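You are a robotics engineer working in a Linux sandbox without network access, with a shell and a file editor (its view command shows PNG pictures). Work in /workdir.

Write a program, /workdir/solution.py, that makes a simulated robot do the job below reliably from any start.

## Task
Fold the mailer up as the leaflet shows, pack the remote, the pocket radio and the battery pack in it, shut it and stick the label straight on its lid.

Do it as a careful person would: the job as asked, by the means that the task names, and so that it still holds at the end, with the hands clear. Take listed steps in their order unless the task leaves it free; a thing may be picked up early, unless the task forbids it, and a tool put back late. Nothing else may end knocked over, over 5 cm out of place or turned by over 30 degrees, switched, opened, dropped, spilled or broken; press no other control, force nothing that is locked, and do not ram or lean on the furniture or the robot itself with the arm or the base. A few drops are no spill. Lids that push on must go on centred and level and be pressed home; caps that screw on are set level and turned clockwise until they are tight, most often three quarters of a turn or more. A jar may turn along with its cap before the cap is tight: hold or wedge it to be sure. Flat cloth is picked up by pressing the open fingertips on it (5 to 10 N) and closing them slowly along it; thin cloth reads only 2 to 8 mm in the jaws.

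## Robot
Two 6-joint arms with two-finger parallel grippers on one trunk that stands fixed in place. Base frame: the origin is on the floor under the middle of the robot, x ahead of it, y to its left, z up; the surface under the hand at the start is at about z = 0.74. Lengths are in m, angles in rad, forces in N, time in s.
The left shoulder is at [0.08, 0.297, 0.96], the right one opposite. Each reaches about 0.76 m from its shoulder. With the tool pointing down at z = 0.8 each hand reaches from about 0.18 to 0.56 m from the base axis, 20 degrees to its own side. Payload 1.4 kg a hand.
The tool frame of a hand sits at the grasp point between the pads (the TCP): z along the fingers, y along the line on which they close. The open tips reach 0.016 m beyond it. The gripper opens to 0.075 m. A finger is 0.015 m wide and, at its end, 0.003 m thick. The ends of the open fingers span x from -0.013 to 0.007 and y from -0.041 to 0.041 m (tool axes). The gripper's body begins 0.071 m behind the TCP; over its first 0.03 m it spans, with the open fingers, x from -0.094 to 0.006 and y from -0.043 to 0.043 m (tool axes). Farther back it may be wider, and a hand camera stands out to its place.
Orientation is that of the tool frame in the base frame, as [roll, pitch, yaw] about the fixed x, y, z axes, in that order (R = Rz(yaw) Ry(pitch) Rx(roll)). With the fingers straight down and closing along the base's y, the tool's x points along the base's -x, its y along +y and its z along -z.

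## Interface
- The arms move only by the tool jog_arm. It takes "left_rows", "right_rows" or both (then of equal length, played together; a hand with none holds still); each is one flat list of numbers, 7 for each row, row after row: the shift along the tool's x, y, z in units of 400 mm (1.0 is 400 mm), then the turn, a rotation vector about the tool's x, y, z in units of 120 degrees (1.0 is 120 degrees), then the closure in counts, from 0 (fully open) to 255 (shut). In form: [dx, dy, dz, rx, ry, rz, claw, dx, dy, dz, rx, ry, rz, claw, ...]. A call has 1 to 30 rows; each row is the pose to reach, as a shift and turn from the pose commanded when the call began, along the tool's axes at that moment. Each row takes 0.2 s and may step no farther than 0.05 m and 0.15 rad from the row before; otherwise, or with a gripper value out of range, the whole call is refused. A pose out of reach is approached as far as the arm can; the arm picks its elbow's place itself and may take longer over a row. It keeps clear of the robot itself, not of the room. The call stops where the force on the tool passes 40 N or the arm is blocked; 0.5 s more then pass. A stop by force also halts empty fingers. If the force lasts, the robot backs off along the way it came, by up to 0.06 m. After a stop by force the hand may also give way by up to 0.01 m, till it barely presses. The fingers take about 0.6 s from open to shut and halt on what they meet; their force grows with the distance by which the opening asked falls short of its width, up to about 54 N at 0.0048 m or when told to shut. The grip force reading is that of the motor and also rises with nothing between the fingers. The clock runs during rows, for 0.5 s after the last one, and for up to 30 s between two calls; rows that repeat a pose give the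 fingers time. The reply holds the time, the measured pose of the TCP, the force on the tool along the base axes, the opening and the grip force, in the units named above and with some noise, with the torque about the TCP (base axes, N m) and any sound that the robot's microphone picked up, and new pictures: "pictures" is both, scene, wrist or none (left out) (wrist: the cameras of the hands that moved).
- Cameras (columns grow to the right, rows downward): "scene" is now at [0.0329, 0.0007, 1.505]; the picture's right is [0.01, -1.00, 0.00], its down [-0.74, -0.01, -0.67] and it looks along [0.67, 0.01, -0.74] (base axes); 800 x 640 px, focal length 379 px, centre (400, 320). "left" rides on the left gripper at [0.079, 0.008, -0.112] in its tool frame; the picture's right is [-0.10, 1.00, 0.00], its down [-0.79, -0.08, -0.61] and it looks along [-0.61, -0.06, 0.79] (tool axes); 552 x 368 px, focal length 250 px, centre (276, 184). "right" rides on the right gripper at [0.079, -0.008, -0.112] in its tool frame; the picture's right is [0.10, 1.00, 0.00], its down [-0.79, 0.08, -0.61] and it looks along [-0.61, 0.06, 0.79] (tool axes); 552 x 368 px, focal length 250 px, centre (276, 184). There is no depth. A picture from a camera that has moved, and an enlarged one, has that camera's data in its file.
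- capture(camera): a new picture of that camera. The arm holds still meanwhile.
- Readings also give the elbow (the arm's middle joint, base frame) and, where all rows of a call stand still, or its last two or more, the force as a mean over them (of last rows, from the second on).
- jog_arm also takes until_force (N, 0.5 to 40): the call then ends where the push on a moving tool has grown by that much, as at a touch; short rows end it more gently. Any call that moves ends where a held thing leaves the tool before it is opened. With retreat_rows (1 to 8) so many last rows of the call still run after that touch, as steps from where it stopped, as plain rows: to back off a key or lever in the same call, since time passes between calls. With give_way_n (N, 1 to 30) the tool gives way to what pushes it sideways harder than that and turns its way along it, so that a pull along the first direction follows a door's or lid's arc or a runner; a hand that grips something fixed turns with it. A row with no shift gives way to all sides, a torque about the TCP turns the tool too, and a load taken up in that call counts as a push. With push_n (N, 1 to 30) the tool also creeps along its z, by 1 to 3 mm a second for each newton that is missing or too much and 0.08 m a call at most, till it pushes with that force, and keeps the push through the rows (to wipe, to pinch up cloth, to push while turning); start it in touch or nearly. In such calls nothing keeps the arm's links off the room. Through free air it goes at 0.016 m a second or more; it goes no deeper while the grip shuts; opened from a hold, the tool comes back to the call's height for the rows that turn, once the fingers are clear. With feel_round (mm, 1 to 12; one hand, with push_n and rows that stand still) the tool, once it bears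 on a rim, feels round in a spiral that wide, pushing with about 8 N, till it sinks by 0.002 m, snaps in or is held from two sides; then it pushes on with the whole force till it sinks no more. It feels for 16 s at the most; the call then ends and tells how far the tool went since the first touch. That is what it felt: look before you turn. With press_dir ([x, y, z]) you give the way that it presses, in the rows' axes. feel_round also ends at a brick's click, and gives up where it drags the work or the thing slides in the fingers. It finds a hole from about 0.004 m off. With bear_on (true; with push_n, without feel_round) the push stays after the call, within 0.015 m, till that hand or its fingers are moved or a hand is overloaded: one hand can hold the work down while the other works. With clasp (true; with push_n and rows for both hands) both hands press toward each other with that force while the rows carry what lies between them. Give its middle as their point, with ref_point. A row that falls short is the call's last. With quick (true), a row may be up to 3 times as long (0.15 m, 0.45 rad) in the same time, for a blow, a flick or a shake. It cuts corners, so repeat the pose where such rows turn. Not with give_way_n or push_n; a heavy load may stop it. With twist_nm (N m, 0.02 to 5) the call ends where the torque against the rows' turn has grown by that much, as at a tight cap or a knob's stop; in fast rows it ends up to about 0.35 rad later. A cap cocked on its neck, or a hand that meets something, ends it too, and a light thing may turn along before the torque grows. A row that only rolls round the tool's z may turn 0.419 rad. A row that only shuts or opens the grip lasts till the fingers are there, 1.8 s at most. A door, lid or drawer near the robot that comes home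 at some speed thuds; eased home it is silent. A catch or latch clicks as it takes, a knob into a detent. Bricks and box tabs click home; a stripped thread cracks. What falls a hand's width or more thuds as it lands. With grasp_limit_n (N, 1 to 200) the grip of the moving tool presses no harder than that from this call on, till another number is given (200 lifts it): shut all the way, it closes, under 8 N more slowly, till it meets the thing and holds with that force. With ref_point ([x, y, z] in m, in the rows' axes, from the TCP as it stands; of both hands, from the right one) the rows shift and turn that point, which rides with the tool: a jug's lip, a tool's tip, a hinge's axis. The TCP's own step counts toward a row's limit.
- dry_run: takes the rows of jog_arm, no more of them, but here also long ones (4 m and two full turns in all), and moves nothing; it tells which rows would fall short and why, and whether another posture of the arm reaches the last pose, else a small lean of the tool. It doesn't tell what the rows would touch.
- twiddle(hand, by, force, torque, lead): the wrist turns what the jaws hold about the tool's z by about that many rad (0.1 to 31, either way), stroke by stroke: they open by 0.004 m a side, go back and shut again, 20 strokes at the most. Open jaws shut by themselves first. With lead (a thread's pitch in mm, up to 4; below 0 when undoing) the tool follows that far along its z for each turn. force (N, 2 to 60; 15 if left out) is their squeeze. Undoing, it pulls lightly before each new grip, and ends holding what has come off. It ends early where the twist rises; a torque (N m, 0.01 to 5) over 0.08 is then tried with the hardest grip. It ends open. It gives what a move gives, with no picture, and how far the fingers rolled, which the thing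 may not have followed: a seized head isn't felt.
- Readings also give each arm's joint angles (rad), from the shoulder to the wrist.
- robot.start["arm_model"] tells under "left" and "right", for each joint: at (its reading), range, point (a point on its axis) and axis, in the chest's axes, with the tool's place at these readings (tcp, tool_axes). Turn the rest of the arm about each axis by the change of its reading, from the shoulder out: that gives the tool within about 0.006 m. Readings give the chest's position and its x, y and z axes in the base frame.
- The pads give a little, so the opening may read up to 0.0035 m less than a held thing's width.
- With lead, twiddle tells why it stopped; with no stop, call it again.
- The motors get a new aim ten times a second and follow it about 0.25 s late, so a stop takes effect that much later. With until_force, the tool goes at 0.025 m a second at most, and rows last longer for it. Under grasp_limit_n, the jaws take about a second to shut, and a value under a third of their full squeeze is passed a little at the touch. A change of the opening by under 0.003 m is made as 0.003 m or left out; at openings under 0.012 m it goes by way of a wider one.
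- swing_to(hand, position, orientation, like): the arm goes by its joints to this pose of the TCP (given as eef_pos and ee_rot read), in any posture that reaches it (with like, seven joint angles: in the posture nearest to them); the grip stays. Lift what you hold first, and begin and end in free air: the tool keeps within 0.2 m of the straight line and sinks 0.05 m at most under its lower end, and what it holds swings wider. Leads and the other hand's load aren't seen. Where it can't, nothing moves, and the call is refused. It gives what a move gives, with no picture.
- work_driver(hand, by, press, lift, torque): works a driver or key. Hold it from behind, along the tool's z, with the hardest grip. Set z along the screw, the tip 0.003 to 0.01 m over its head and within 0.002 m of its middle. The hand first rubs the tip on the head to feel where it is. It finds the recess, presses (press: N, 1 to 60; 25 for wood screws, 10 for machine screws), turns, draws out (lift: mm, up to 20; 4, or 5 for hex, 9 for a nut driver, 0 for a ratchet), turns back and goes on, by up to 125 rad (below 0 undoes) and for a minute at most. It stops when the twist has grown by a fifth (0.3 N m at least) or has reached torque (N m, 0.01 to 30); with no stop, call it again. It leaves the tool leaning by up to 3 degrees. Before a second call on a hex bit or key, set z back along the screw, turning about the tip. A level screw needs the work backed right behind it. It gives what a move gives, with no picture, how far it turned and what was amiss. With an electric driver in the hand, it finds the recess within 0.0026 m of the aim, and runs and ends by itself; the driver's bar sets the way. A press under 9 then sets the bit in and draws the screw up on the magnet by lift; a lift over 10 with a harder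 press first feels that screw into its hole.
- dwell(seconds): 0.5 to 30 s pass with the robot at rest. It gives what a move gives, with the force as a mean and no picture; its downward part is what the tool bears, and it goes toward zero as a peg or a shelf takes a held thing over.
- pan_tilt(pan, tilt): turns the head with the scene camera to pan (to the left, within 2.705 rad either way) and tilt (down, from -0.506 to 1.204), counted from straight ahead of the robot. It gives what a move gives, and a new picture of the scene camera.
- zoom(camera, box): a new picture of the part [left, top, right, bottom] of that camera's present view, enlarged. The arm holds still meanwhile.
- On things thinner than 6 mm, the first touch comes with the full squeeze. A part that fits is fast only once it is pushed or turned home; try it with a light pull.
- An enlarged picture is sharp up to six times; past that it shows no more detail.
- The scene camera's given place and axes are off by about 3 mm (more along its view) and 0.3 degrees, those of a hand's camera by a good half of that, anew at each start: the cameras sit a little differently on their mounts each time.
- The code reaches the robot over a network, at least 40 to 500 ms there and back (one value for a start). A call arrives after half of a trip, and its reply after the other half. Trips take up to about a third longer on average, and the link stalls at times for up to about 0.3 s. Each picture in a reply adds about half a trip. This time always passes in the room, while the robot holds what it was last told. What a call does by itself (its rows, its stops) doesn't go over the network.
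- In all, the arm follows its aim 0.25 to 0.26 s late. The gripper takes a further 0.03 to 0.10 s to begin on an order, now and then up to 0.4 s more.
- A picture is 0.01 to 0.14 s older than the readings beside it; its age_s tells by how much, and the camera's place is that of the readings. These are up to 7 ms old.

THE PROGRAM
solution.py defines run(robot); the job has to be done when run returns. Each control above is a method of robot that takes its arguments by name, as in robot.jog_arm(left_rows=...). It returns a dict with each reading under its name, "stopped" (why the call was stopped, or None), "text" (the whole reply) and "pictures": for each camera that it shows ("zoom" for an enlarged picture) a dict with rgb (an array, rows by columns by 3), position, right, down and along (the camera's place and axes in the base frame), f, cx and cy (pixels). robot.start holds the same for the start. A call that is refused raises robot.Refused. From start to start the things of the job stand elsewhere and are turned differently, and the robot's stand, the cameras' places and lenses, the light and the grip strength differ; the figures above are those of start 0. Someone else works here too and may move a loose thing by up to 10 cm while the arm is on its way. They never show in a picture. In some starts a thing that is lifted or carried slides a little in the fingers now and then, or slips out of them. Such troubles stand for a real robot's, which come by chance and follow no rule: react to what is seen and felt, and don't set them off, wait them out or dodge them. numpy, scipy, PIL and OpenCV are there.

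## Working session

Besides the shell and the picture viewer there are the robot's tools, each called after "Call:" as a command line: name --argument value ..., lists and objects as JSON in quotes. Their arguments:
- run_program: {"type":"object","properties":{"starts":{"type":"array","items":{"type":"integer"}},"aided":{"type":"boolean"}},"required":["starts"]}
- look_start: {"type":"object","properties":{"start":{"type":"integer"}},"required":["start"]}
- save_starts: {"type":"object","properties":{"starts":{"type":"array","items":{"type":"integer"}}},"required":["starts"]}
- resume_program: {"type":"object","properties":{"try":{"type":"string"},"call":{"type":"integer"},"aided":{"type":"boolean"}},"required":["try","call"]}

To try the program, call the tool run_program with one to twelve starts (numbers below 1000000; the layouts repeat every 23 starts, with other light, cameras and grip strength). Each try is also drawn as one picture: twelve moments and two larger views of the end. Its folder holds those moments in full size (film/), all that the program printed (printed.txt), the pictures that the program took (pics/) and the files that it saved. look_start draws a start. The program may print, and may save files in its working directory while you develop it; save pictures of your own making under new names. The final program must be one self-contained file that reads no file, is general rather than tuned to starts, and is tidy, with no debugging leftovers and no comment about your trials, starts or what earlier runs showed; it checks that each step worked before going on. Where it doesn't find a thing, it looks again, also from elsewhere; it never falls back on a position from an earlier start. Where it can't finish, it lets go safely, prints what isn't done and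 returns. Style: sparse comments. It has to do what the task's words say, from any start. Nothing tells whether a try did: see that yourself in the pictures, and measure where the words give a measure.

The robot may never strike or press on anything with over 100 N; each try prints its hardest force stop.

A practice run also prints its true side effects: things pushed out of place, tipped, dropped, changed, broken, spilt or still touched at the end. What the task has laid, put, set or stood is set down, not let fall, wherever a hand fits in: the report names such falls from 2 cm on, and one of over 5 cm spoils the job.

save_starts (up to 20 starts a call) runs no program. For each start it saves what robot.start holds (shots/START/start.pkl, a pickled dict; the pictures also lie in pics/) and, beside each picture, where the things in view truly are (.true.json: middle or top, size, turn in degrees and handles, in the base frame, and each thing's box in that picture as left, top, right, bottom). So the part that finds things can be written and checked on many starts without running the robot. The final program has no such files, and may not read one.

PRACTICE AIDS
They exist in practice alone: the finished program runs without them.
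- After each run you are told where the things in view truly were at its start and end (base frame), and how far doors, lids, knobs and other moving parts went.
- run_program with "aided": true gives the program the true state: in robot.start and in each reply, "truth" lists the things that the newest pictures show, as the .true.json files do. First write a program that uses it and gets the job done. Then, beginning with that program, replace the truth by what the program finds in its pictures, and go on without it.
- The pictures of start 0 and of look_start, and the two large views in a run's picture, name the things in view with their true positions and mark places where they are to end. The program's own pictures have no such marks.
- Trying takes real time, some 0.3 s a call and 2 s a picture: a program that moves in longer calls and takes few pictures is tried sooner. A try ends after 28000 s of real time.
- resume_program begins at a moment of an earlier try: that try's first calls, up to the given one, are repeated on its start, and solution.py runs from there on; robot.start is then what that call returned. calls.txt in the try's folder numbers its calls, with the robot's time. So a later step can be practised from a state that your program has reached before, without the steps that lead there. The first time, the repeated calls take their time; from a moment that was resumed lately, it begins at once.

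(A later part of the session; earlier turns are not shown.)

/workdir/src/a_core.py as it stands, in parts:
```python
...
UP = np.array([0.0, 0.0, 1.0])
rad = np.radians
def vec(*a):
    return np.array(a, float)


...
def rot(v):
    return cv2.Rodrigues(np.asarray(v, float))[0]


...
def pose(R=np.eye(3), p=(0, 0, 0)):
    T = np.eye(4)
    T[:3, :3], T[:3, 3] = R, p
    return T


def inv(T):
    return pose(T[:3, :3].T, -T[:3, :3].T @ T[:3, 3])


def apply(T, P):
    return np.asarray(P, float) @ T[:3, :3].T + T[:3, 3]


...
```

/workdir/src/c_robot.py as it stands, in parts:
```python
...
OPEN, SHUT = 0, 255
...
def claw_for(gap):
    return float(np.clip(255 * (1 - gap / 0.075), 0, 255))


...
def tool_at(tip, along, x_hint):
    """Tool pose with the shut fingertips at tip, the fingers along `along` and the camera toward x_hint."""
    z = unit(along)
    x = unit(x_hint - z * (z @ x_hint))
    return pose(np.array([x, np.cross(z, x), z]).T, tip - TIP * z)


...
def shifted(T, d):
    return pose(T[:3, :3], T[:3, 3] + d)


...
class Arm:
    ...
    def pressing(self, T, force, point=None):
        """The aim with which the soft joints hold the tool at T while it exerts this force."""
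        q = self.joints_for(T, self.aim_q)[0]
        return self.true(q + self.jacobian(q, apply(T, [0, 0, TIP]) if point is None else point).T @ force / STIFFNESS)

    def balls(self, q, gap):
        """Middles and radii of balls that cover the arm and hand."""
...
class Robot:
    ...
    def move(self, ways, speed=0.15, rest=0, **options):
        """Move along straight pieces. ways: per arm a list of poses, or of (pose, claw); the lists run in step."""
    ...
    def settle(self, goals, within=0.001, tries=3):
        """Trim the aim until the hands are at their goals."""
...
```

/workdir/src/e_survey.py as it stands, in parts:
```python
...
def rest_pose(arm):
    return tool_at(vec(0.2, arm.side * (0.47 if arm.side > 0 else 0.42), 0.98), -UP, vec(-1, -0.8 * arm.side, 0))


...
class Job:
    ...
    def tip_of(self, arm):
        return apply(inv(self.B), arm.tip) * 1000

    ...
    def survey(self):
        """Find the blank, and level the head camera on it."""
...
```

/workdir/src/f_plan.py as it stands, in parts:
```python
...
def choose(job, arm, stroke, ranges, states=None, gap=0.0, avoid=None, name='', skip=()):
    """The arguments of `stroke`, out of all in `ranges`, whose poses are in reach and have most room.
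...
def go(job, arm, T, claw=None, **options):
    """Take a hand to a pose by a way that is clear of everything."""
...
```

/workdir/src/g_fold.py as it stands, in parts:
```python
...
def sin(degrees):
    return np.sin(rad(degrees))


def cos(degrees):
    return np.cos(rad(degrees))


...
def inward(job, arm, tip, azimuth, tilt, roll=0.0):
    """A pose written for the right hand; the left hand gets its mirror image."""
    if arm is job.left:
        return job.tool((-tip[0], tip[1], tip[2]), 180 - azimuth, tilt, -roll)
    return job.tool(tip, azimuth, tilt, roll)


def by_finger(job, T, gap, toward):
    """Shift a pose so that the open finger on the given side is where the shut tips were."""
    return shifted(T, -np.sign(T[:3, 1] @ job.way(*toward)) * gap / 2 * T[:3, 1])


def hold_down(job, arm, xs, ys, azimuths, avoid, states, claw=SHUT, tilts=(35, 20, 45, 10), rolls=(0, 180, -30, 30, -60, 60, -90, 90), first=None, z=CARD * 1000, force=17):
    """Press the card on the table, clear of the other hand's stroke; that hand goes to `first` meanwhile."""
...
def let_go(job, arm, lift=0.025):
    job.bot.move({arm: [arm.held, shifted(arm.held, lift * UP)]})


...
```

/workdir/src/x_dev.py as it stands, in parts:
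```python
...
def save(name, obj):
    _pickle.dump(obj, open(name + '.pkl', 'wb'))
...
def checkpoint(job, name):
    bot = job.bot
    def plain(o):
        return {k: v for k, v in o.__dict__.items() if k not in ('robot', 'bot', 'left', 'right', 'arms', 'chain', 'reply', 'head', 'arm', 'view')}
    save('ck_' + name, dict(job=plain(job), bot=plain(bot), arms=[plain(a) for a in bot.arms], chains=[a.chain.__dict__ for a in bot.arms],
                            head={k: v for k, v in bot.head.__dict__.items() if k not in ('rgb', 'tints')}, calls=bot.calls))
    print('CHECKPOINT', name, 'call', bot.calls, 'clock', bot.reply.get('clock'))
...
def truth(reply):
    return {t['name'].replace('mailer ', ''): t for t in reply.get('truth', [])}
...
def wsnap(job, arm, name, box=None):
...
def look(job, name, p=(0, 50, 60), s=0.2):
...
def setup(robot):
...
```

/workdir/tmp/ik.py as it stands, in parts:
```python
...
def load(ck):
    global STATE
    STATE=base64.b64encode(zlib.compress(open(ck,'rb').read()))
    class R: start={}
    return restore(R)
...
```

```bash
cd /workdir; cat src/h_shut.py src/x_dev.py; cat build.py tmp/fk.sh tmp/pr.sh; cat tmp/e36.py
```

```text
# ---------------------------------------------------------------- the lid
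def twist(job, arm, panel, point, directions, most):
    """Take a panel by its faces and turn it about its crease, as far as the wrist allows."""
    bot, holder = job.bot, other(job, arm)
    first, lid = job.angles.get(panel, 0), job.angles.get('lid', 0)

    def held(angle, direction, flip, back=0):
        return by_faces(job, panel, {panel: angle, 'lid': np.interp(angle, (first, first + 40), (lid, 0))}, point, direction, flip, back)
    arc = np.linspace(first, 0.88 * most - 10, 4)
    option, _ = choose(job, arm, lambda *o: [held(first, *o, 0.045)] + [held(a, *o) for a in arc], (directions, (1, -1)),
                       [{panel: a} for a in (first, *arc)], 0.003, holder.balls(holder.q, 0), 'a fold of the lid', [panel])
    angles = np.arange(most, first, -2)
    q = arm.joints_for(np.array([held(a, *option) for a in angles]), arm.chain.at, -0.3)[0]
    last = angles[np.argmax((arm.slack(q) > 0.06) & (gap_to_balls(arm.balls(q, 0), holder.balls(holder.q, 0)).min(1) > 0))]
    go(job, arm, held(first, *option, 0.045), claw_for(0.05))
    bot.move({arm: held(first, *option)})
    bot.grip({arm: SHUT}, grasp_limit_n=200)
    say(job, arm, f'{panel} held {arm.gap}')
    bot.move({arm: [held(a, *option) for a in np.linspace(first, last, 10)[1:]]}, speed=0.12)
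    say(job, arm, f'{panel} {last}')
    bot.wait(4)
    job.angles.update({panel: 0.57 * last, 'lid': 0})
    bot.move({arm: [held(a, *option) for a in np.linspace(last, 0.58 * last, 5)[1:]]})
    bot.grip({arm: claw_for(0.025)})
    bot.move({arm: held(0.58 * last, *option, 0.05)})


def pinch_wing(job, arm):
    """With one finger behind the lid, the hand pushes its wing over and squeezes it, so that it stays turned in."""
    bot, holder = job.bot, other(job, arm)
    wing = 'wing' + side_of(job, arm)[1]

    def pinch(angle, tilt, roll, out=0, gap=None):
        gap = gap or (40 * sin(angle) + 8) / 1000
        return inward(job, arm, (92 + 40 * cos(angle) + out, 70 - 500 * gap, 140), 180, tilt, roll), claw_for(gap)
    first = job.angles[wing] - 8
    option, _ = choose(job, arm, lambda *o: [pinch(first, *o, 22)[0], pinch(160, *o)[0]], ((55, 62, 48, 40), (0, 180)), [{}, {}], 0.03, holder.balls(holder.q, 0),
                       'a wing', [wing])
    go(job, arm, *pinch(first, *option, 22))
    for part in ((first, 75, 90), (110, 130), (145, 160)):
        bot.move({arm: [pinch(a, *option) for a in part]}, speed=0.08, rest=2)
        say(job, arm, f'pinch {part[-1]} {arm.gap}')
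    bot.wait(5)
    bot.move({arm: [pinch(145, *option, 0, 0.04), pinch(125, *option, 0, 0.075)]}, speed=0.05, rest=2)
    bot.move({arm: pinch(65, *option, 22, 0.075)}, speed=0.12)
    job.look(**{wing: 90})


def fold_wing(job, arm):
    s, letter = side_of(job, arm)
    twist(job, arm, 'wing' + letter, (s * 120, 203), [-90 - s * tilt for tilt in (70, 62, 55)], 130)
    pinch_wing(job, arm)


def astride(job, arm, lid, flap, lean, side, roll, gap=None, r=43):
    """One fingertip on the tuck flap and the other on the lid; with a gap given, only the one on the lid touches."""
    y, z = job.on('flap', 0, 253.3 + r, -1, lid=lid, flap=flap)[1:]
    across, normal = vec(cos(lean), sin(lean)), vec(cos(lid), sin(lid))
    if gap is None:
        gap = min(75, (vec(64 - y, 66.7 - z) @ normal + 2) / (across @ normal))
        y, z = vec(y, z) + gap / 2 * across
    else:
        y, z = job.on('lid', 0, 222, -1, lid=lid)[1:] - gap / 2 * across
    T = inward(job, arm, (0, y, z), 180, side, roll)
    return hinge(apply(T, [0, 0, TIP]), job.way(1, 0, 0), rad(lean)) @ T, claw_for(gap / 1000)


def shut_lid(job, arm):
    """The fingers straddle lid and flap, fold the flap under, lead it in behind the front wall and press the lid home."""
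    bot = job.bot
    steps = [(0, job.angles['flap'] - 14, 0), (0, 60, 0), (0, 75, 0), (0, 90, 0), (0, 105, 0), (5, 116, 2), (20, 116, 10), (35, 116, 18), (50, 116, 25), (62, 116, 31), (70, 114, 35)]
    option, _ = choose(job, arm, lambda *o: [astride(job, arm, *p, *o)[0] for p in steps[::2]], ((30, 20, 40, 10), (0, 180)),
                       [{'lid': p[0], 'flap': p[1]} for p in steps[::2]], 0.045, None, 'the lid', ['lid', 'flap'])
    go(job, arm, *astride(job, arm, *steps[0], *option))
    for lid, flap, lean in steps[1:]:
        T, claw = astride(job, arm, lid, flap, lean, *option)
        down = np.interp(flap, (50, 85), (2, 9)) if lid < 10 else 9
        bot.move({arm: (arm.pressing(T, job.way(0, np.interp(lid, (0, 15, 35, 70), (0, -2, 0, 3)), -down)), claw)}, speed=0.08)
        say(job, arm, f'tuck {lid} {flap} {arm.gap}')
    look(job, 'in', (0, -20, 60), 0.13)
    checkpoint(job, 'in')
    for lid, lean, gap, force in ((72, 30, 60, 4), (80, 25, 72, 5), (88, 20, 72, 6), (91, 20, 72, 10)):
        T, claw = astride(job, arm, lid, 90, lean, *option, gap)
        bot.move({arm: (arm.pressing(T, -force * UP), claw)}, speed=0.05)
        say(job, arm, f'shut {lid} {arm.gap}')
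    bot.wait(5)
    say(job, arm, 'waited')
    bot.move({arm: [T, shifted(T, 0.06 * UP)]}, speed=0.08)
    job.look(lid=90, flap=90)


import pickle as _pickle
from PIL import Image as _Image
def save(name, obj):
    _pickle.dump(obj, open(name + '.pkl', 'wb'))
def savepic(name, pic):
    _Image.fromarray(pic['rgb'] if isinstance(pic, dict) else pic).save(name + '.png')
np.set_printoptions(precision=4, suppress=True, linewidth=160)
import base64 as _b64, zlib as _zlib
def checkpoint(job, name):
    bot = job.bot
    def plain(o):
        return {k: v for k, v in o.__dict__.items() if k not in ('robot', 'bot', 'left', 'right', 'arms', 'chain', 'reply', 'head', 'arm', 'view')}
    save('ck_' + name, dict(job=plain(job), bot=plain(bot), arms=[plain(a) for a in bot.arms], chains=[a.chain.__dict__ for a in bot.arms],
                            head={k: v for k, v in bot.head.__dict__.items() if k not in ('rgb', 'tints')}, calls=bot.calls))
    print('CHECKPOINT', name, 'call', bot.calls, 'clock', bot.reply.get('clock'))
def restore(robot):
    d = _pickle.loads(_zlib.decompress(_b64.b64decode(STATE)))
    def make(cls, dd):
        o = cls.__new__(cls); o.__dict__.update(dd); return o
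    job = make(Job, d['job']); bot = job.bot = make(Robot, d['bot']); bot.robot = robot
    bot.arms = tuple(make(Arm, a) for a in d['arms']); bot.left, bot.right = job.left, job.right = bot.arms
    for a, c in zip(bot.arms, d['chains']): a.chain = make(Chain, c)
    bot.head = make(View, d['head']); bot.reply = robot.start
    return job
def truth(reply):
    return {t['name'].replace('mailer ', ''): t for t in reply.get('truth', [])}
def tell(job, reply=None):
    T = truth(reply or job.bot.reply)
    m = T.get('mailer')
    print('   TRUE', m and (m['centre'], m['yaw'], m['tilt']), {n: t['now'] for n, t in T.items() if t.get('now')})
_shots = []
def snap(job, name, size=0.2):
    v = job.bot.overview(apply(job.B, [[x, y, z] for x in (-size, size) for y in (-0.12, 0.15) for z in (0, 0.15)]), 0.0)
    print('SNAP', len(_shots), name); tell(job)
    im = v.rgb.copy(); cv2.putText(im, f'{len(_shots)} {name}', (8, 28), 0, 0.9, (255, 255, 0), 2)
    _shots.append(cv2.resize(im, (450, 360), interpolation=cv2.INTER_AREA))
    S = _shots + [0 * _shots[0]] * (-len(_shots) % 3)
    savepic('sheet', np.vstack([np.hstack(S[i:i + 3]) for i in range(0, len(S), 3)]))
    save(f'snap{len(_shots) - 1}', dict(view={k: x for k, x in v.__dict__.items() if k != 'tints'}, truth=job.bot.reply.get('truth'), B=job.B,
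         arms=[dict(q=a.q, gap=a.gap) for a in job.bot.arms]))
    return v
def st(job, tag=''):
    r = job.bot.reply
    print(tag, *[f"{a.hand[0]} tip {job.tip_of(a).round(1)} aim {(apply(inv(job.B) @ a.aim, [0, 0, TIP]) * 1e3).round(1)} F {a.force} gap {a.gap}" for a in job.bot.arms], r['stopped'] or '',
          [l for l in r['text'].split('\n') if 'sound' in l or 'heard' in l or 'click' in l] or '')
def wsnap(job, arm, name, box=None):
    if box: v = job.bot.call('zoom', camera=arm.hand, box=box)['pictures']['zoom']['rgb']
    else: v = job.bot.hand_view(arm).rgb
    print('SNAP', len(_shots), name); tell(job)
    im = np.zeros((360, 450, 3), np.uint8); im[:300] = cv2.resize(v, (450, 300), interpolation=cv2.INTER_AREA)
    cv2.putText(im, f'{len(_shots)} {name}', (8, 340), 0, 0.9, (255, 255, 0), 2)
    _shots.append(im)
    S = _shots + [0 * _shots[0]] * (-len(_shots) % 3)
    savepic('sheet', np.vstack([np.hstack(S[i:i + 3]) for i in range(0, len(S), 3)]))
def s1(job, a, tag=''):
    r = job.bot.reply; T = truth(r); m = T.get('mailer')
    print(tag, a.hand[0], job.tip_of(a).round(1), 'aim', (apply(inv(job.B) @ a.aim, [0, 0, TIP]) * 1e3).round(1), 'F', a.force, m and (m['centre'], m['yaw'], m['tilt']), {n: t['now'] for n, t in T.items() if t.get('now')})
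def true_B(reply):
    T = truth(reply); m = T.get('mailer')
    if not m: return None
    yaw = rad(m['yaw'])
    return flat_pose(m['centre'][0], m['centre'][1], yaw)
def follow(job):
    """move job.B by what the truth has moved since the first call"""
    now = true_B(job.bot.reply)
    if now is None: return
    if not hasattr(job, 'B_link'): job.B_link = job.B @ inv(now)
    job.B = job.B_link @ now
def finger_pose(job, T, gap, toward):
    """shift T so that the pad on the `toward` (box frame) side has its tip where the shut tip was"""
    s = np.sign(T[:3, 1] @ (job.B[:3, :3] @ vec(*toward)))
    return shifted(T, -s * gap / 2 * T[:3, 1])
_log = []
_call = Robot.call
def _logged(self, name, **args):
    r = _call(self, name, **args)
    if 'left_eef_pos' in r:
        _log.append(dict(n=self.calls, name=name, clock=r.get('clock'), truth=r.get('truth'), stopped=r['stopped'], text=r['text'][-200:],
                         **{a.hand: dict(q=a.q, order=a.order, aim_q=a.aim_q, lead=a.lead, F=a.force, M=r.get(a.hand + '_ft_torque'), gap=a.gap, grip=r[a.hand + '_gripper_force']) for a in self.arms}))
        save('log', _log)
    return r
Robot.call = _logged
def angles_of(reply):
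    short = lambda n: ''.join(w[0] for w in n.split()[:-1]) + '_' + n.split()[-1] if ' ' in n else n
    return {short(n): t['now'] for n, t in truth(reply).items() if abs(t.get('now', 0)) > 0.15}
def say(job, a, tag, point=(0, 0, TIP)):
    r = job.bot.reply; m = truth(r).get('mailer'); at = lambda T: (apply(inv(job.B) @ T, point) * 1e3).round(1)
    print(job.bot.calls, tag, a.hand[0], at(a.now), 'aim', at(a.aim), 'F', (a.force @ job.B[:3, :3]).round(1), m and (*m['centre'][:2], m['yaw'], m['tilt']), angles_of(r), r['stopped'] or '')
def look(job, name, p=(0, 50, 60), s=0.2):
    c = vec(*p) / 1000
    v = job.bot.overview(apply(job.B, [c + s * vec(a, b, 0) for a in (-1, 1) for b in (-1, 1)]), 0.0)
    im = v.rgb.copy(); cv2.putText(im, f'{len(_shots)} {name}', (8, 28), 0, 0.9, (255, 255, 0), 2)
    save(f'snap{len(_shots)}', dict(view={k: x for k, x in v.__dict__.items() if k != 'tints'}, truth=job.bot.reply.get('truth'), B=job.B,
         arms=[dict(q=a.q, gap=a.gap) for a in job.bot.arms]))
    _shots.append(cv2.resize(im, (450, 360), interpolation=cv2.INTER_AREA))
    S = _shots + [0 * _shots[0]] * (-len(_shots) % 3)
    savepic('sheet', np.vstack([np.hstack(S[i:i + 3]) for i in range(0, len(S), 3)]))
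    print(job.bot.calls, 'LOOK', len(_shots) - 1, name, angles_of(job.bot.reply))
def closeup(job, arm, name, point, half=46):
    uv = View(dict(rgb=np.zeros((368, 552, 3)), f=250, cx=276, cy=184, right=[1, 0, 0], down=[0, 1, 0], along=[0, 0, 1], position=[0, 0, 0])).project(vec(*point), arm.camera)
    box = [int(uv[0] - half), int(uv[1] - half * 2 / 3), int(uv[0] + half), int(uv[1] + half * 2 / 3)]
    v = job.bot.call('zoom', camera=arm.hand, box=box)['pictures']['zoom']['rgb']
    im = np.zeros((360, 450, 3), np.uint8); im[:300] = np.clip(cv2.resize(v, (450, 300), interpolation=cv2.INTER_AREA) * 1.5, 0, 255)
    cv2.putText(im, f'{len(_shots)} {name}', (8, 340), 0, 0.8, (255, 255, 0), 2); _shots.append(im)
    S = _shots + [0 * _shots[0]] * (-len(_shots) % 3)
    savepic('sheet', np.vstack([np.hstack(S[i:i + 3]) for i in range(0, len(S), 3)]))
NAMES={'front wall':'front','back wall':'back','lid':'lid','tuck flap':'flap'}
for _s,_S in (('left','L'),('right','R')):
    for _a,_b in (('front ear','fear'),('back ear','bear'),('lid wing','wing'),('outer wall','outer'),('wall top','top'),('inner wall','inner')): NAMES[_s+' '+_a]=_b+_S
def angles_of(reply):
    return {NAMES[n]:round(t['now']) for n,t in truth(reply).items() if n in NAMES and abs(t.get('now',0))>1.5}
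def setup(robot):
    global job,bot,L,R,W
    job=restore(robot)
    bot,L,R=job.bot,job.left,job.right
    W=job.way
    if not getattr(job,'things',None):
        job.things={n:(pose(rot([0,0,rad(a)]),c),vec(*s)/2) for n,c,s,a in (('feeder',(0.622,-0.303,0.777),(0.12,0.118,0.075),-107),
           ('remote',(0.586,0.256,0.748),(0.135,0.04,0.016),99),('radio',(0.322,0.414,0.749),(0.092,0.054,0.018),83),('battery',(0.488,0.218,0.748),(0.048,0.046,0.016),-44))}
    sync()
def sync(**fake):
    follow(job)
    job.angles.update(fake)
    for n,t in truth(bot.reply).items():
        if n in NAMES and 'now' in t: job.angles[NAMES[n]]=t['now']
def _look(job,**expected):
    job.angles.update(expected)
    look(job,' '.join(expected),(0,40,60),0.22); sync()
if not hasattr(Job,'look'): Job.look=_look
def explain(job,name,arm,option,room,slack,balls,states,skip,avoid):
    names=['table','stand','far','right']+list(job.things)+[n for n in PANELS if n not in skip for _ in range(1+n.startswith('wing'))]
    worst=[]
    for k,state in enumerate(states or [None]*len(balls)):
        for n,b in zip(names,blocks(job,state,skip)):
            g=gap_to_blocks(balls[k],[b])-ROOM; worst.append((g.min(),n,k,g.argmin()))
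    if avoid is not None:
        g=gap_to_balls(balls,avoid)-0.012; k,i=np.unravel_index(g.argmin(),g.shape); worst.append((g.min(),'arm',k,i))
    seen={}
    for g,n,k,i in sorted(worst):
        if g<0.004 and n not in seen: seen[n]='%s:%.0f@%d/%s'%(n,g*1e3,k,'arm%d'%i if i<10 else 'body%d'%(i-10) if i<10+len(BODY_BALLS) else 'fin%d'%((i-10-len(BODY_BALLS))%len(FINGER_BALLS)))
    print('  choose',name,arm.hand,option,'room %.0f slack %.2f'%(room*1e3,slack),*list(seen.values())[:4])
import sys,glob,pickle,base64,zlib
parts=[open(f).read() for f in sorted(glob.glob('src/[a-w]_*.py'))]
if len(sys.argv)>1:
    parts.append(open('src/x_dev.py').read())
    if len(sys.argv)>2:
        raw=open(sys.argv[2],'rb').read(); print('resume at call',pickle.loads(raw)['calls'])
        parts.append('STATE = %r\n'%base64.b64encode(zlib.compress(raw)))
    parts.append(open(sys.argv[1]).read())
s=''.join(parts); compile(s,'solution.py','exec'); open('solution.py','w').write(s)
#!/bin/bash
# build, dry-run with the gap checks disabled, build again
python3 build.py "$@" >/dev/null; sed -i -E "s/if not 0\.[0-9]+ < arm\.gap < [0-9.]+:/if False:/" solution.py
python3 tmp/fake.py 2>&1 | grep -E "${SHOW:-NOTHING}|<<<|FAKE|Error|Trouble|choose|sim time|go |, line"|cut -c1-150; python3 build.py "$@"
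#!/bin/bash
# print a run's log without the settled panels
cut -c1-420 runs/$1*/printed.txt | grep -v "^  ! .*held thing" | sed -E "s/'(front|back|[fb]ear[LR]|outer[LR])': (89|90|91),? ?//g; ${2:+s/'(top|inner)[LR]': [0-9]+,? ?//g;} s/'//g; s/; the commanded pose.*//" | sed -E "s/[fb]ear[LR]: [0-9]+,? ?//g" | cut -c1-230
def grip(F,gam,pitch,flip,back=0):
    a=90+gam; al=heading(a,90-pitch); side=vec(-sin(a),cos(a),0)
    pt=vec(np.clip(gam/45,-1,1)*0.02,-0.043,0)
    return F@tool_at(pt-back*al,al,flip*side)
def lab(tag,p,s=0.1):
    look(job,tag,apply(inv(job.B),p)*1000,s); t=truth(bot.reply).get('label'); print(tag,t,R.gap,R.force,(R.tip).round(4))
def run(robot):
    setup(robot)
    go(job,R,rest_pose(R))
    F=pose(rot([0,0,rad(-107)]),(.594+.003,-.294+.001,.815))
    o=(20,25,1)
    go(job,R,grip(F,*o,0.045),claw_for(0.03)); lab('before',F[:3,3])
    bot.move({R:grip(F,*o)},speed=0.06); bot.settle({R:grip(F,*o)}); lab('at',F[:3,3])
    bot.grip({R:SHUT}); lab('shut',F[:3,3]); checkpoint(job,'tab')
    for d in ((0,0,.01),(0,0,.03),(0,-.01,.06),(0,-.01,.11)):
        bot.move({R:grip(F@pose(p=d),*o)},speed=0.05); lab(str(d),F[:3,3]+[0,0,d[2]/2],0.11)
    G=job.B@pose(p=(0.02,0,0.07+0.10))
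    bot.move({R:grip(G,20,30,1)},speed=0.1); lab('over',G[:3,3],0.14); checkpoint(job,'over')
    T=tool_at(G[:3,3]+[-0.01,0.2,0.0],heading(-90,65),UP)
    go(job,L,T,OPEN); v=bot.hand_view(L); savepic('side',v.rgb); wsnap(job,R,'wrist')
```

```bash
cd /workdir; cat > src/j_label.py <<'EOF'


# ---------------------------------------------------------------- the label
LABEL = vec(0.076, 0.114)
NIP = 0.012
LID_TOP = 0.0675


def tab_pose(F, turn, flip, pitch, back=0):
    """The pose that holds the free end of a label lying at F, bent up by `pitch`; the fingers lie at `turn` to its length."""
    along = vec(-sin(turn), cos(turn), 0)
    tip = pose(rot([-rad(pitch), 0, 0]), (0.024 * np.clip(turn / 60, -1, 1), NIP - LABEL[1] / 2, 0))
    return F @ tip @ tool_at(-back * along, along, flip * np.cross(UP, along))


def scoop(job, F, grip, pitch):
    """Rows that bring the lower finger under the label's free end, lift that end and shut on it."""
    below = NIP * sin(pitch) / cos(pitch) + 0.005
    gap = (below + 0.008) / cos(pitch)
    return [(shifted(by_finger(job, tab_pose(F, *grip, pitch, back), g, (0, 0, -1)), z * UP), claw_for(g))
            for back, z, g in ((0.045, -below, gap), (0, -below, gap), (0, 0.002, gap), (0, 0.002, 0))]


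def label_goal(job):
    return job.B @ pose(p=(0.02, 0.001, LID_TOP))


def lowered(job, grip, pitch, slope, above=0):
    """The held label's far end is over its place while the label slopes down to it."""
    free = LABEL[1] - NIP
    return tab_pose(label_goal(job) @ pose(p=(0, free * (1 - cos(slope)), free * sin(slope) + above)), *grip, pitch)


def label_grip(job, F):
    def stroke(turn, flip, taking, laying):
        return [T for T, _ in scoop(job, F, (turn, flip), taking)[:2]] + [lowered(job, (turn, flip), laying, s, 0.01) for s in (laying + 12, 2)]
    (turn, flip, taking, laying), _ = choose(job, job.right, stroke, ((0, 15, -15, 30, -30, 45), (-1, 1), (40, 30, 50, 58), (25, 32, 40, 48, 56)), gap=0.02, name='the label', skip=['lid', 'flap'])
    return (turn, flip), taking, laying


def take_label(job, F, grip, pitch):
    bot, arm = job.bot, job.right
    rows = scoop(job, F, grip, pitch)
    go(job, arm, *rows[0])
    lab('before', F)
    wsnap(job, arm, 'before')
    bot.move({arm: rows[1]}, speed=0.06)
    bot.settle({arm: rows[1][0]})
    lab('under', F)
    wsnap(job, arm, 'under')
    bot.move({arm: rows[2]}, speed=0.03)
    wsnap(job, arm, 'scooped')
    bot.move({arm: rows[3]}, speed=0.015, rest=3)
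    lab('shut', F)
    wsnap(job, arm, 'shut')
    free = LABEL[1] - NIP
    bot.move({arm: [tab_pose(F @ pose(p=(0, free * (1 - cos(a)), free * sin(a) + h)), *grip, pitch) for a, h in ((15, 0), (30, 0), (pitch + 10, 0), (pitch + 10, 0.03))]}, speed=0.06)
    lab('peeled', F)
    wsnap(job, arm, 'peeled')


def lay_label(job, grip, pitch):
    bot, left, right = job.bot, job.left, job.right
    hanging = pitch + 14
    bot.move({right: [lowered(job, grip, pitch, hanging, h) for h in (0.05, 0.012)]}, speed=0.1)
    lab('hover')
    wsnap(job, right, 'hover')
    checkpoint(job, 'hover')
    for slope in (hanging, 0.6 * hanging, 10, 2):
        bot.move({right: lowered(job, grip, pitch, slope)}, speed=0.04)
        lab(f'slope {slope}')
        wsnap(job, right, 'slope')
    hold_down(job, left, (-20,), (25, 35), (180, 165, 195), right.balls(right.q, 0.02), [{}], z=LID_TOP * 1000, force=10)
    lab('pressed')
    bot.move({right: (by_finger(job, lowered(job, grip, pitch, 3), 0.014, (0, 0, -1)), claw_for(0.014))}, speed=0.03, rest=3)
    lab('opened')
    for out in (0.008, 0.03):
        bot.move({right: shifted(right.aim, job.way(0, -out, 0.1 * out))}, speed=0.04)
        lab('out')


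def rub_label(job):
    bot, left, right = job.bot, job.left, job.right
    let_go(job, left)
    hold_down(job, left, (65,), (0,), (180,), None, [{}], z=LID_TOP * 1000, force=14)

    def tip(x, y, z=0, force=0, way=0):
        return right.pressing(inward(job, right, (20 + x, y, LID_TOP * 1000 + z), 180, 25, 90), force * job.way(0, 0.5 * way, -1))
    go(job, right, tip(0, 15, 30), SHUT)
    for x, first, last in ((0, 15, -52), (0, -10, 52), (-24, 50, -52), (24, -50, 52)):
        way = np.sign(last - first)
        bot.move({right: [tip(x, first, 12), tip(x, first, 0, 7), tip(x, first, 0, 7, way), tip(x, last, 0, 7, way), tip(x, last, 0, 2), tip(x, last, 12)]}, speed=0.08)
        lab('rubbed')
    bot.move({right: tip(x, last, 50)})
    let_go(job, left, 0.05)
EOF
cat > tmp/e38.py <<'EOF'
def lab(tag,F=None):
    look(job,tag,(20,0,75) if F is None else apply(inv(job.B),F[:3,3])*1000,0.1); t=truth(bot.reply).get('label',{}); m=truth(bot.reply).get('mailer',{}); print(tag,[t.get(k) for k in ('centre','yaw','tilt','foot_top_z')],m.get('centre'),m.get('yaw'),R.gap,R.force,job.tip_of(R).round(1))
def run(robot):
    setup(robot)
    go(job,R,rest_pose(R))
    F=pose(rot([0,0,rad(-107)]),(.594+.003,-.294+.001,.815))
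    grip,taking,laying=label_grip(job,F)
    take_label(job,F,grip,50); checkpoint(job,'taken')
    lay_label(job,grip,laying); checkpoint(job,'laid')
    rub_label(job)
    go(job,L,rest_pose(L)); go(job,R,rest_pose(R)); lab('end')
EOF
tmp/fk.sh tmp/e38.py runs/047_start5/ck_shut.pkl
```

```text
  choose the label right [0, -1, 40, 32] room 17 slack 0.61
  choose a place to hold the mailer left [-20, 25, 180, 35, 0] room 22 slack 0.86
  choose a place to hold the mailer left [65, 0, 180, 35, 0] room 22 slack 0.92
sim time 92.49999999999994
resume at call 331
```

Call:
resume_program --try "047_start5" --call 331 --aided true

```text
start 5: the program ran to its end; ended at 876 s after 56 calls; force stops 0; side effects: none; picture: runs/050_start5/film.png
truly, at the start (base frame, m): mailer middle [0.365, -0.052, 0.741], turned -82.0 degrees; remote middle [0.586, 0.256, 0.748], turned 99.0 degrees; mailer inside top [0.369, -0.051, 0.743], turned -82.0 degrees; pocket radio middle [0.322, 0.414, 0.749], turned 83.0 degrees; battery pack middle [0.488, 0.218, 0.748], turned -44.0 degrees; label middle [0.594, -0.294, 0.815], turned -107.0 degrees; mailer front wall middle [0.27, -0.065, 0.741], turned to 0.0 degrees (shut 90.0, open 0.0); mailer right front ear middle [0.289, -0.192, 0.741], turned to -0.0 degrees (shut 90.0, open 0.0); mailer right outer wall middle [0.384, -0.186, 0.741], turned to 0.0 degrees (shut 90.0, open 0.0); mailer back wall middle [0.461, -0.038, 0.741], turned to -0.0 degrees (shut 90.0, open 0.0); mailer right wall top middle [0.389, -0.222, 0.741], turned to 0.0 degrees (shut 90.0, open 0.0); mailer left front ear middle [0.253, 0.062, 0.741], turned to -0.0 degrees (shut 90.0, open 0.0); mailer left outer wall middle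 [0.346, 0.083, 0.741], turned to 0.0 degrees (shut 90.0, open 0.0); mailer right back ear middle [0.477, -0.166, 0.741], turned to 0.0 degrees (shut 90.0, open 0.0); mailer right inner wall middle [0.394, -0.257, 0.741], turned to 0.0 degrees (shut 90.0, open 0.0); mailer left wall top middle [0.341, 0.119, 0.741], turned to 0.0 degrees (shut 90.0, open 0.0)
truly, at the end (base frame, m): mailer middle [0.468, 0.007, 0.741], turned -61.0 degrees; remote middle [0.586, 0.256, 0.748], turned 99.0 degrees; pocket radio middle [0.322, 0.414, 0.749], turned 83.0 degrees; battery pack middle [0.489, 0.219, 0.748], turned -43.0 degrees; label middle [0.475, -0.013, 0.806], turned -62.0 degrees
truly, parts that move: mailer front wall turns from 90 (shut) to 0 (open) degrees: 0 at the start, 0 to 89.8 on the way, 89.8 at the end; mailer right front ear turns from 90 (shut) to 0 (open) degrees: -0 at the start, -0 to 89.6 on the way, 89.6 at the end; mailer right outer wall turns from 90 (shut) to 0 (open) degrees: 0 at the start, 0 to 89.6 on the way, 89.6 at the end; mailer back wall turns from 90 (shut) to 0 (open) degrees: -0 at the start, -0 to 91.2 on the way, 90.6 at the end; mailer right wall top turns from 90 (shut) to 0 (open) degrees: 0 at the start, 0 to 82.7 on the way, 82.7 at the end; mailer left front ear turns from 90 (shut) to 0 (open) degrees: -0 at the start, -0 to 89.6 on the way, 89.6 at the end; mailer left outer wall turns from 90 (shut) to 0 (open) degrees: 0 at the start, 0 to 89.6 on the way, 89.6 at the end; mailer right back ear turns from 90 (shut) to 0 (open) degrees: 0 at the start, 0 to 0 on the way, 0 at the end
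 20 opened {'lid': 92, 'front': 89, 'flap': 88, 'back': 91, 'topR': 83, 'wingR': 91, 'fearR': 90, 'innerR': 97, 'outerR': 90, 'wingL': 89, 'topL': 86}
opened [[0.412, -0.025, 0.812], -92.0, 2, [0.805, 0.82]] [0.415, -0.006, 0.741] -91.0 0.0138 [-0.4 -0.6 -1.7] [ 21.2 -39.2  76.4]
368 LOOK 21 out {'lid': 92, 'front': 89, 'flap': 88, 'back': 91, 'topR': 83, 'wingR': 91, 'fearR': 90, 'innerR': 97, 'outerR': 90, 'wingL': 89, 'topL': 86}
out [[0.411, -0.025, 0.811], -92.0, 2, [0.805, 0.818]] [0.415, -0.006, 0.741] -91.0 0.0138 [ 0.8 -0.1 -0.3] [ 19.8 -48.4  77.7]
370 LOOK 22 out {'lid': 92, 'front': 89, 'back': 91, 'flap': 88, 'topR': 83, 'wingR': 91, 'innerR': 97, 'outerR': 90, 'fearR': 90, 'wingL': 89, 'topL': 86}
out [[0.41, -0.025, 0.806], -92.0, 2, [0.805, 0.808]] [0.415, -0.006, 0.741] -91.0 0.0138 [ 0.5 -2.5 -0.8] [ 20.6 -79.   80.7]
CHECKPOINT laid call 370 clock None
  choose a place to hold the mailer left [65, 0, 180, 35, 0] room 23 slack 0.92
373 hold l [-70.   -3.5  67. ] aim [-94.6 -26.7  24.4] F [ 0.8 -0.2 17. ] (0.415, -0.006, -91.0, 0) {'topL': 86, 'wingL': 89, 'innerL': 93, 'outerL': 90, 'fearL': 90, 'front': 89, 'flap': 88, 'lid': 92, 'fearR': 90, 'back': 91, 'topR': 83} 
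376 LOOK 23 rubbed {'topL': 86, 'wingL': 89, 'innerL': 93, 'outerL': 90, 'lid': 91, 'fearL': 90, 'front': 89, 'flap': 89, 'topR': 83, 'fearR': 90, 'wingR': 90}
rubbed [[0.407, -0.025, 0.806], -93.0, 2, [0.803, 0.808]] [0.412, -0.006, 0.741] -93.0 0.0 [ 0.5 -0.3 -2.1] [ 21.4 -50.4  77.6]
378 LOOK 24 rubbed {'topL': 86, 'lid': 92, 'wingL': 89, 'innerL': 93, 'outerL': 90, 'fearL': 90, 'topR': 83, 'back': 91, 'wingR': 90, 'innerR': 97, 'outerR': 90}
rubbed [[0.446, -0.026, 0.806], -76.0, 2, [0.803, 0.808]] [0.445, -0.006, 0.741] -76.0 0.0 [-0.9 -0.8 -1.1] [17.7 52.1 78.4]
380 LOOK 25 rubbed {'topL': 86, 'wingL': 89, 'innerL': 93, 'outerL': 90, 'front': 89, 'flap': 89, 'fearL': 90, 'lid': 91, 'back': 91, 'fearR': 90, 'topR': 83}
rubbed [[0.423, -0.027, 0.806], -86.0, 2, [0.803, 0.808]] [0.426, -0.007, 0.741] -85.0 0.0 [ 0.7 -0.8 -0.9] [ -1.1 -48.9  77.7]
382 LOOK 26 rubbed {'topL': 86, 'wingL': 89, 'innerL': 93, 'outerL': 90, 'topR': 83, 'fearL': 90, 'lid': 92, 'wingR': 90, 'fearR': 90, 'innerR': 97, 'outerR': 90}
rubbed [[0.475, -0.012, 0.806], -62.0, 2, [0.803, 0.808]] [0.469, 0.007, 0.741] -62.0 0.0 [ 2.5  0.9 -0.8] [42.  51.5 77.8]
387 LOOK 27 end {}
end [[0.475, -0.013, 0.806], -62.0, 2, [0.803, 0.808]] [0.468, 0.007, 0.741] -61.0 0.0 [-2.  -0.2 -0.5] [ 416.4 -211.8  240.6]
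```

```bash
cd /workdir; grep -v "LOOK\|TRUE\|SNAP" runs/050_start5/printed.txt | cut -c1-170 | head -24; python3 -c "
from PIL import Image
im=Image.open('runs/050_start5/sheet.png'); print(im.size)
import numpy as np
a=np.array(im); T=[a[r*360:(r+1)*360,c*450:(c+1)*450] for r in range(a.shape[0]//360) for c in range(3)]
sel=[1,3,4,6,8,10,9,11,12,14,16,18,19,22,23,26]
S=[np.array(Image.fromarray(T[i]).resize((375,300))) for i in sel]
Image.fromarray(np.vstack([np.hstack(S[i:i+4]) for i in range(0,16,4)])).save('tmp/v.png')"
```

```text
  choose the label right [0, -1, 40, 32] room 17 slack 0.61
before [[0.594, -0.294, 0.815], -107.0, 0, [0.814, 0.816]] None None 0.0429 [-0.9  0.4  1.7] [269.2 124.9 101.3]
under [[0.594, -0.294, 0.815], -107.0, 0, [0.814, 0.816]] None None 0.0429 [-2.5 -0.4  1.2] [277.1 155.2  69.1]
shut [[0.598, -0.294, 0.829], -108.0, 0, [0.815, 0.844]] None None 0.0003 [-0.3 -0.1  0.1] [274.4 149.9  91.5]
peeled [[0.618, -0.299, 0.896], -107.0, 60, [0.848, 0.944]] None None 0.0003 [ 1.6  1.3 -1. ] [287.8 189.1 193.2]
CHECKPOINT taken call 346 clock None
hover [[0.429, -0.026, 0.863], -91.0, 44, [0.825, 0.901]] None None 0.0003 [-1.1 -5.5  1.1] [ 20.2 -13.5 150.9]
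CHECKPOINT hover call 349 clock None
slope 46 [[0.429, -0.026, 0.85], -91.0, 45, [0.812, 0.889]] [0.415, -0.006, 0.741] -91.0 0.0003 [-0.6 -0.5  0.6] [ 20.4 -13.5 139.3]
slope 27.599999999999998 [[0.418, -0.026, 0.835], -91.0, 29, [0.808, 0.863]] [0.415, -0.006, 0.741] -91.0 0.0003 [ 1.2  0.8 -0.1] [ 20.8 -33.3 112.8]
slope 10 [[0.412, -0.026, 0.819], -91.0, 5, [0.806, 0.832]] [0.413, -0.007, 0.742] -91.0 0.0003 [ 1.6  4.  -1.9] [ 20.6 -42.8  82.4]
slope 2 [[0.413, -0.025, 0.815], -92.0, 2, [0.805, 0.825]] [0.415, -0.006, 0.741] -91.0 0.0003 [ 0.  -1.4  3. ] [ 20.1 -41.8  75.2]
  choose a place to hold the mailer left [-20, 25, 180, 35, 0] room 22 slack 0.86
363 hold l [15.5 23.2 69.4] aim [-5.2  5.4 26.6] F [ 1.5  2.6 12.4] (0.415, -0.006, -91.0, 0) {'lid': 92, 'front': 89, 'flap': 88, 'back': 91, 'topR': 83, 'fearR': 90, 'w
pressed [[0.413, -0.025, 0.815], -92.0, 2, [0.805, 0.825]] [0.415, -0.006, 0.741] -91.0 0.0003 [ 0.4 -1.7  2.2] [ 20.1 -41.8  75.2]
opened [[0.412, -0.025, 0.812], -92.0, 2, [0.805, 0.82]] [0.415, -0.006, 0.741] -91.0 0.0138 [-0.4 -0.6 -1.7] [ 21.2 -39.2  76.4]
out [[0.411, -0.025, 0.811], -92.0, 2, [0.805, 0.818]] [0.415, -0.006, 0.741] -91.0 0.0138 [ 0.8 -0.1 -0.3] [ 19.8 -48.4  77.7]
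out [[0.41, -0.025, 0.806], -92.0, 2, [0.805, 0.808]] [0.415, -0.006, 0.741] -91.0 0.0138 [ 0.5 -2.5 -0.8] [ 20.6 -79.   80.7]
CHECKPOINT laid call 370 clock None
  choose a place to hold the mailer left [65, 0, 180, 35, 0] room 23 slack 0.92
373 hold l [-70.   -3.5  67. ] aim [-94.6 -26.7  24.4] F [ 0.8 -0.2 17. ] (0.415, -0.006, -91.0, 0) {'topL': 86, 'wingL': 89, 'innerL': 93, 'outerL': 90, 'fearL': 90, 'fr
rubbed [[0.407, -0.025, 0.806], -93.0, 2, [0.803, 0.808]] [0.412, -0.006, 0.741] -93.0 0.0 [ 0.5 -0.3 -2.1] [ 21.4 -50.4  77.6]
rubbed [[0.446, -0.026, 0.806], -76.0, 2, [0.803, 0.808]] [0.445, -0.006, 0.741] -76.0 0.0 [-0.9 -0.8 -1.1] [17.7 52.1 78.4]
rubbed [[0.423, -0.027, 0.806], -86.0, 2, [0.803, 0.808]] [0.426, -0.007, 0.741] -85.0 0.0 [ 0.7 -0.8 -0.9] [ -1.1 -48.9  77.7]
(1350, 3600)
```

View /workdir/tmp/v.png

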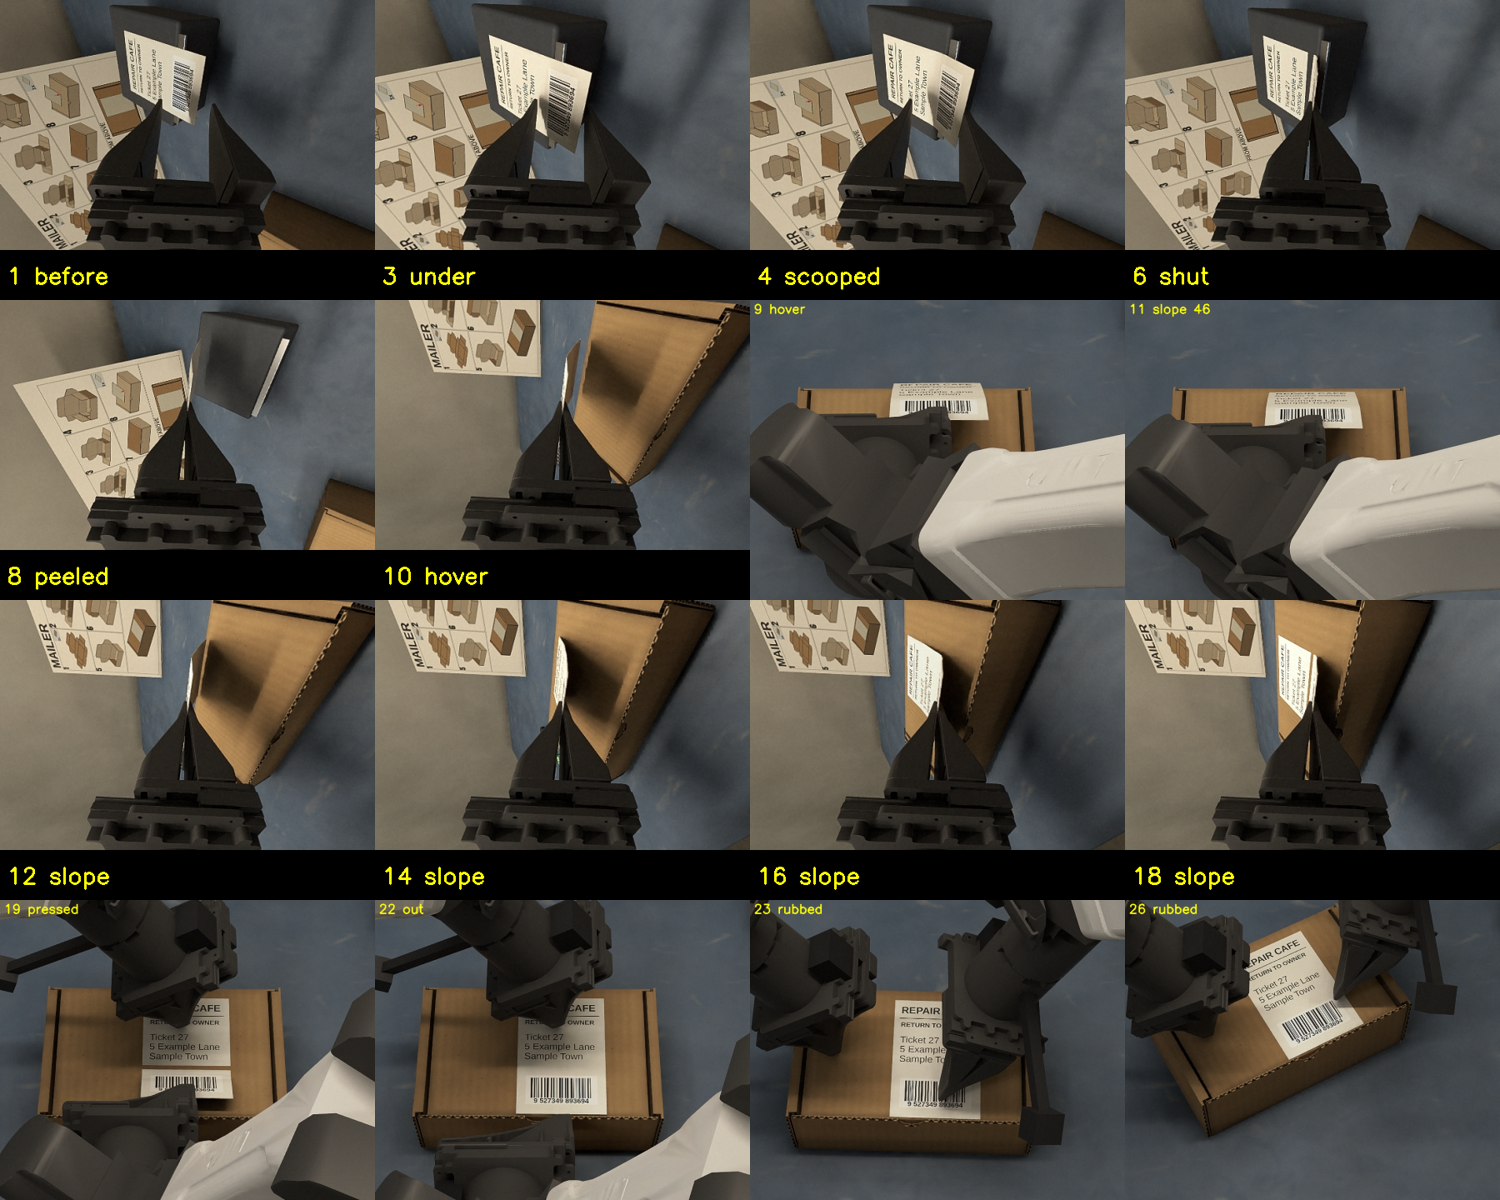

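```bash
cd /workdir; python3 - <<'EOF'
import pickle,glob,numpy as np
for s in range(12):
    d=pickle.load(open(f'runs/048_start{s}/survey.pkl','rb'))
    T={}
    for v in list(d['views'].values()):
        for t in v['truth'] or []: T[t['name']]=t
    for t in d['start_truth']: T.setdefault(t['name'],t)
    out=[]
    for n in ('remote','pocket radio','battery pack'):
        t=T[n]; c=np.array(t['centre']); r=np.hypot(c[0]-.06,c[1]-.3); az=np.degrees(np.arctan2(c[1]-.3,c[0]-.06))
        out.append('%s (%.2f,%.2f) r%.2f rel%4.0f'%(n[:4],c[0],c[1],r,(t['yaw']-az+90)%180-90))
    print(s,*out,sep=' | ')
print([ (k,v) for k,v in T['remote'].items()], list(T))
EOF
python3 - <<'EOF'
import pickle,numpy as np,cv2
S=[]
for s in range(12):
    d=pickle.load(open(f'/workdir/runs/048_start{s}/survey.pkl','rb'))
    v=d['views']['leftside']['view']; S.append(cv2.resize(v['rgb'],(400,320),interpolation=cv2.INTER_AREA))
cv2.imwrite('/workdir/tmp/v.png',np.vstack([np.hstack(S[i:i+4]) for i in range(0,12,4)])[...,::-1])
EOF
```

```text
0 | remo (0.49,0.50) r0.47 rel  68 | pock (0.66,0.39) r0.61 rel   1 | batt (0.62,0.30) r0.56 rel  32
1 | remo (0.48,0.44) r0.44 rel -28 | pock (0.32,0.43) r0.29 rel -81 | batt (0.64,0.49) r0.61 rel  69
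2 | remo (0.56,0.33) r0.50 rel -52 | pock (0.67,0.25) r0.62 rel -82 | batt (0.36,0.21) r0.31 rel   6
3 | remo (0.35,0.43) r0.32 rel -21 | pock (0.39,0.29) r0.33 rel -14 | batt (0.50,0.27) r0.44 rel  31
4 | remo (0.61,0.34) r0.55 rel  -6 | pock (0.38,0.48) r0.37 rel -77 | batt (0.59,0.48) r0.56 rel   6
5 | remo (0.59,0.26) r0.53 rel -76 | pock (0.32,0.41) r0.29 rel  59 | batt (0.49,0.22) r0.44 rel -33
6 | remo (0.41,0.36) r0.35 rel  73 | pock (0.32,0.37) r0.27 rel  61 | batt (0.58,0.23) r0.53 rel  85
7 | remo (0.58,0.29) r0.52 rel -87 | pock (0.31,0.28) r0.25 rel -80 | batt (0.57,0.15) r0.53 rel -26
8 | remo (0.49,0.44) r0.45 rel -16 | pock (0.34,0.30) r0.28 rel -24 | batt (0.47,0.34) r0.41 rel -26
9 | remo (0.68,0.23) r0.63 rel  -2 | pock (0.69,0.09) r0.66 rel  28 | batt (0.46,0.23) r0.40 rel  62
10 | remo (0.36,0.38) r0.31 rel  16 | pock (0.29,0.23) r0.24 rel -29 | batt (0.54,0.11) r0.51 rel  19
11 | remo (0.63,0.51) r0.61 rel  74 | pock (0.36,0.34) r0.30 rel -45 | batt (0.49,0.52) r0.48 rel -31
[('name', 'remote'), ('centre', [0.629, 0.506, 0.748]), ('size', [0.135, 0.04, 0.016]), ('yaw', -86.0), ('tilt', 0), ('foot_top_z', [0.74, 0.755])] ['mailer', 'remote', 'mailer inside', 'pocket radio', 'battery pack', 'label', 'mailer left inner wall', 'mailer left wall top', 'mailer left outer wall', 'mailer left back ear', 'mailer left front ear', 'label feeder', 'mailer front wall', 'mailer right front ear', 'mailer right outer wall', 'mailer right wall top', 'mailer back wall']
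```

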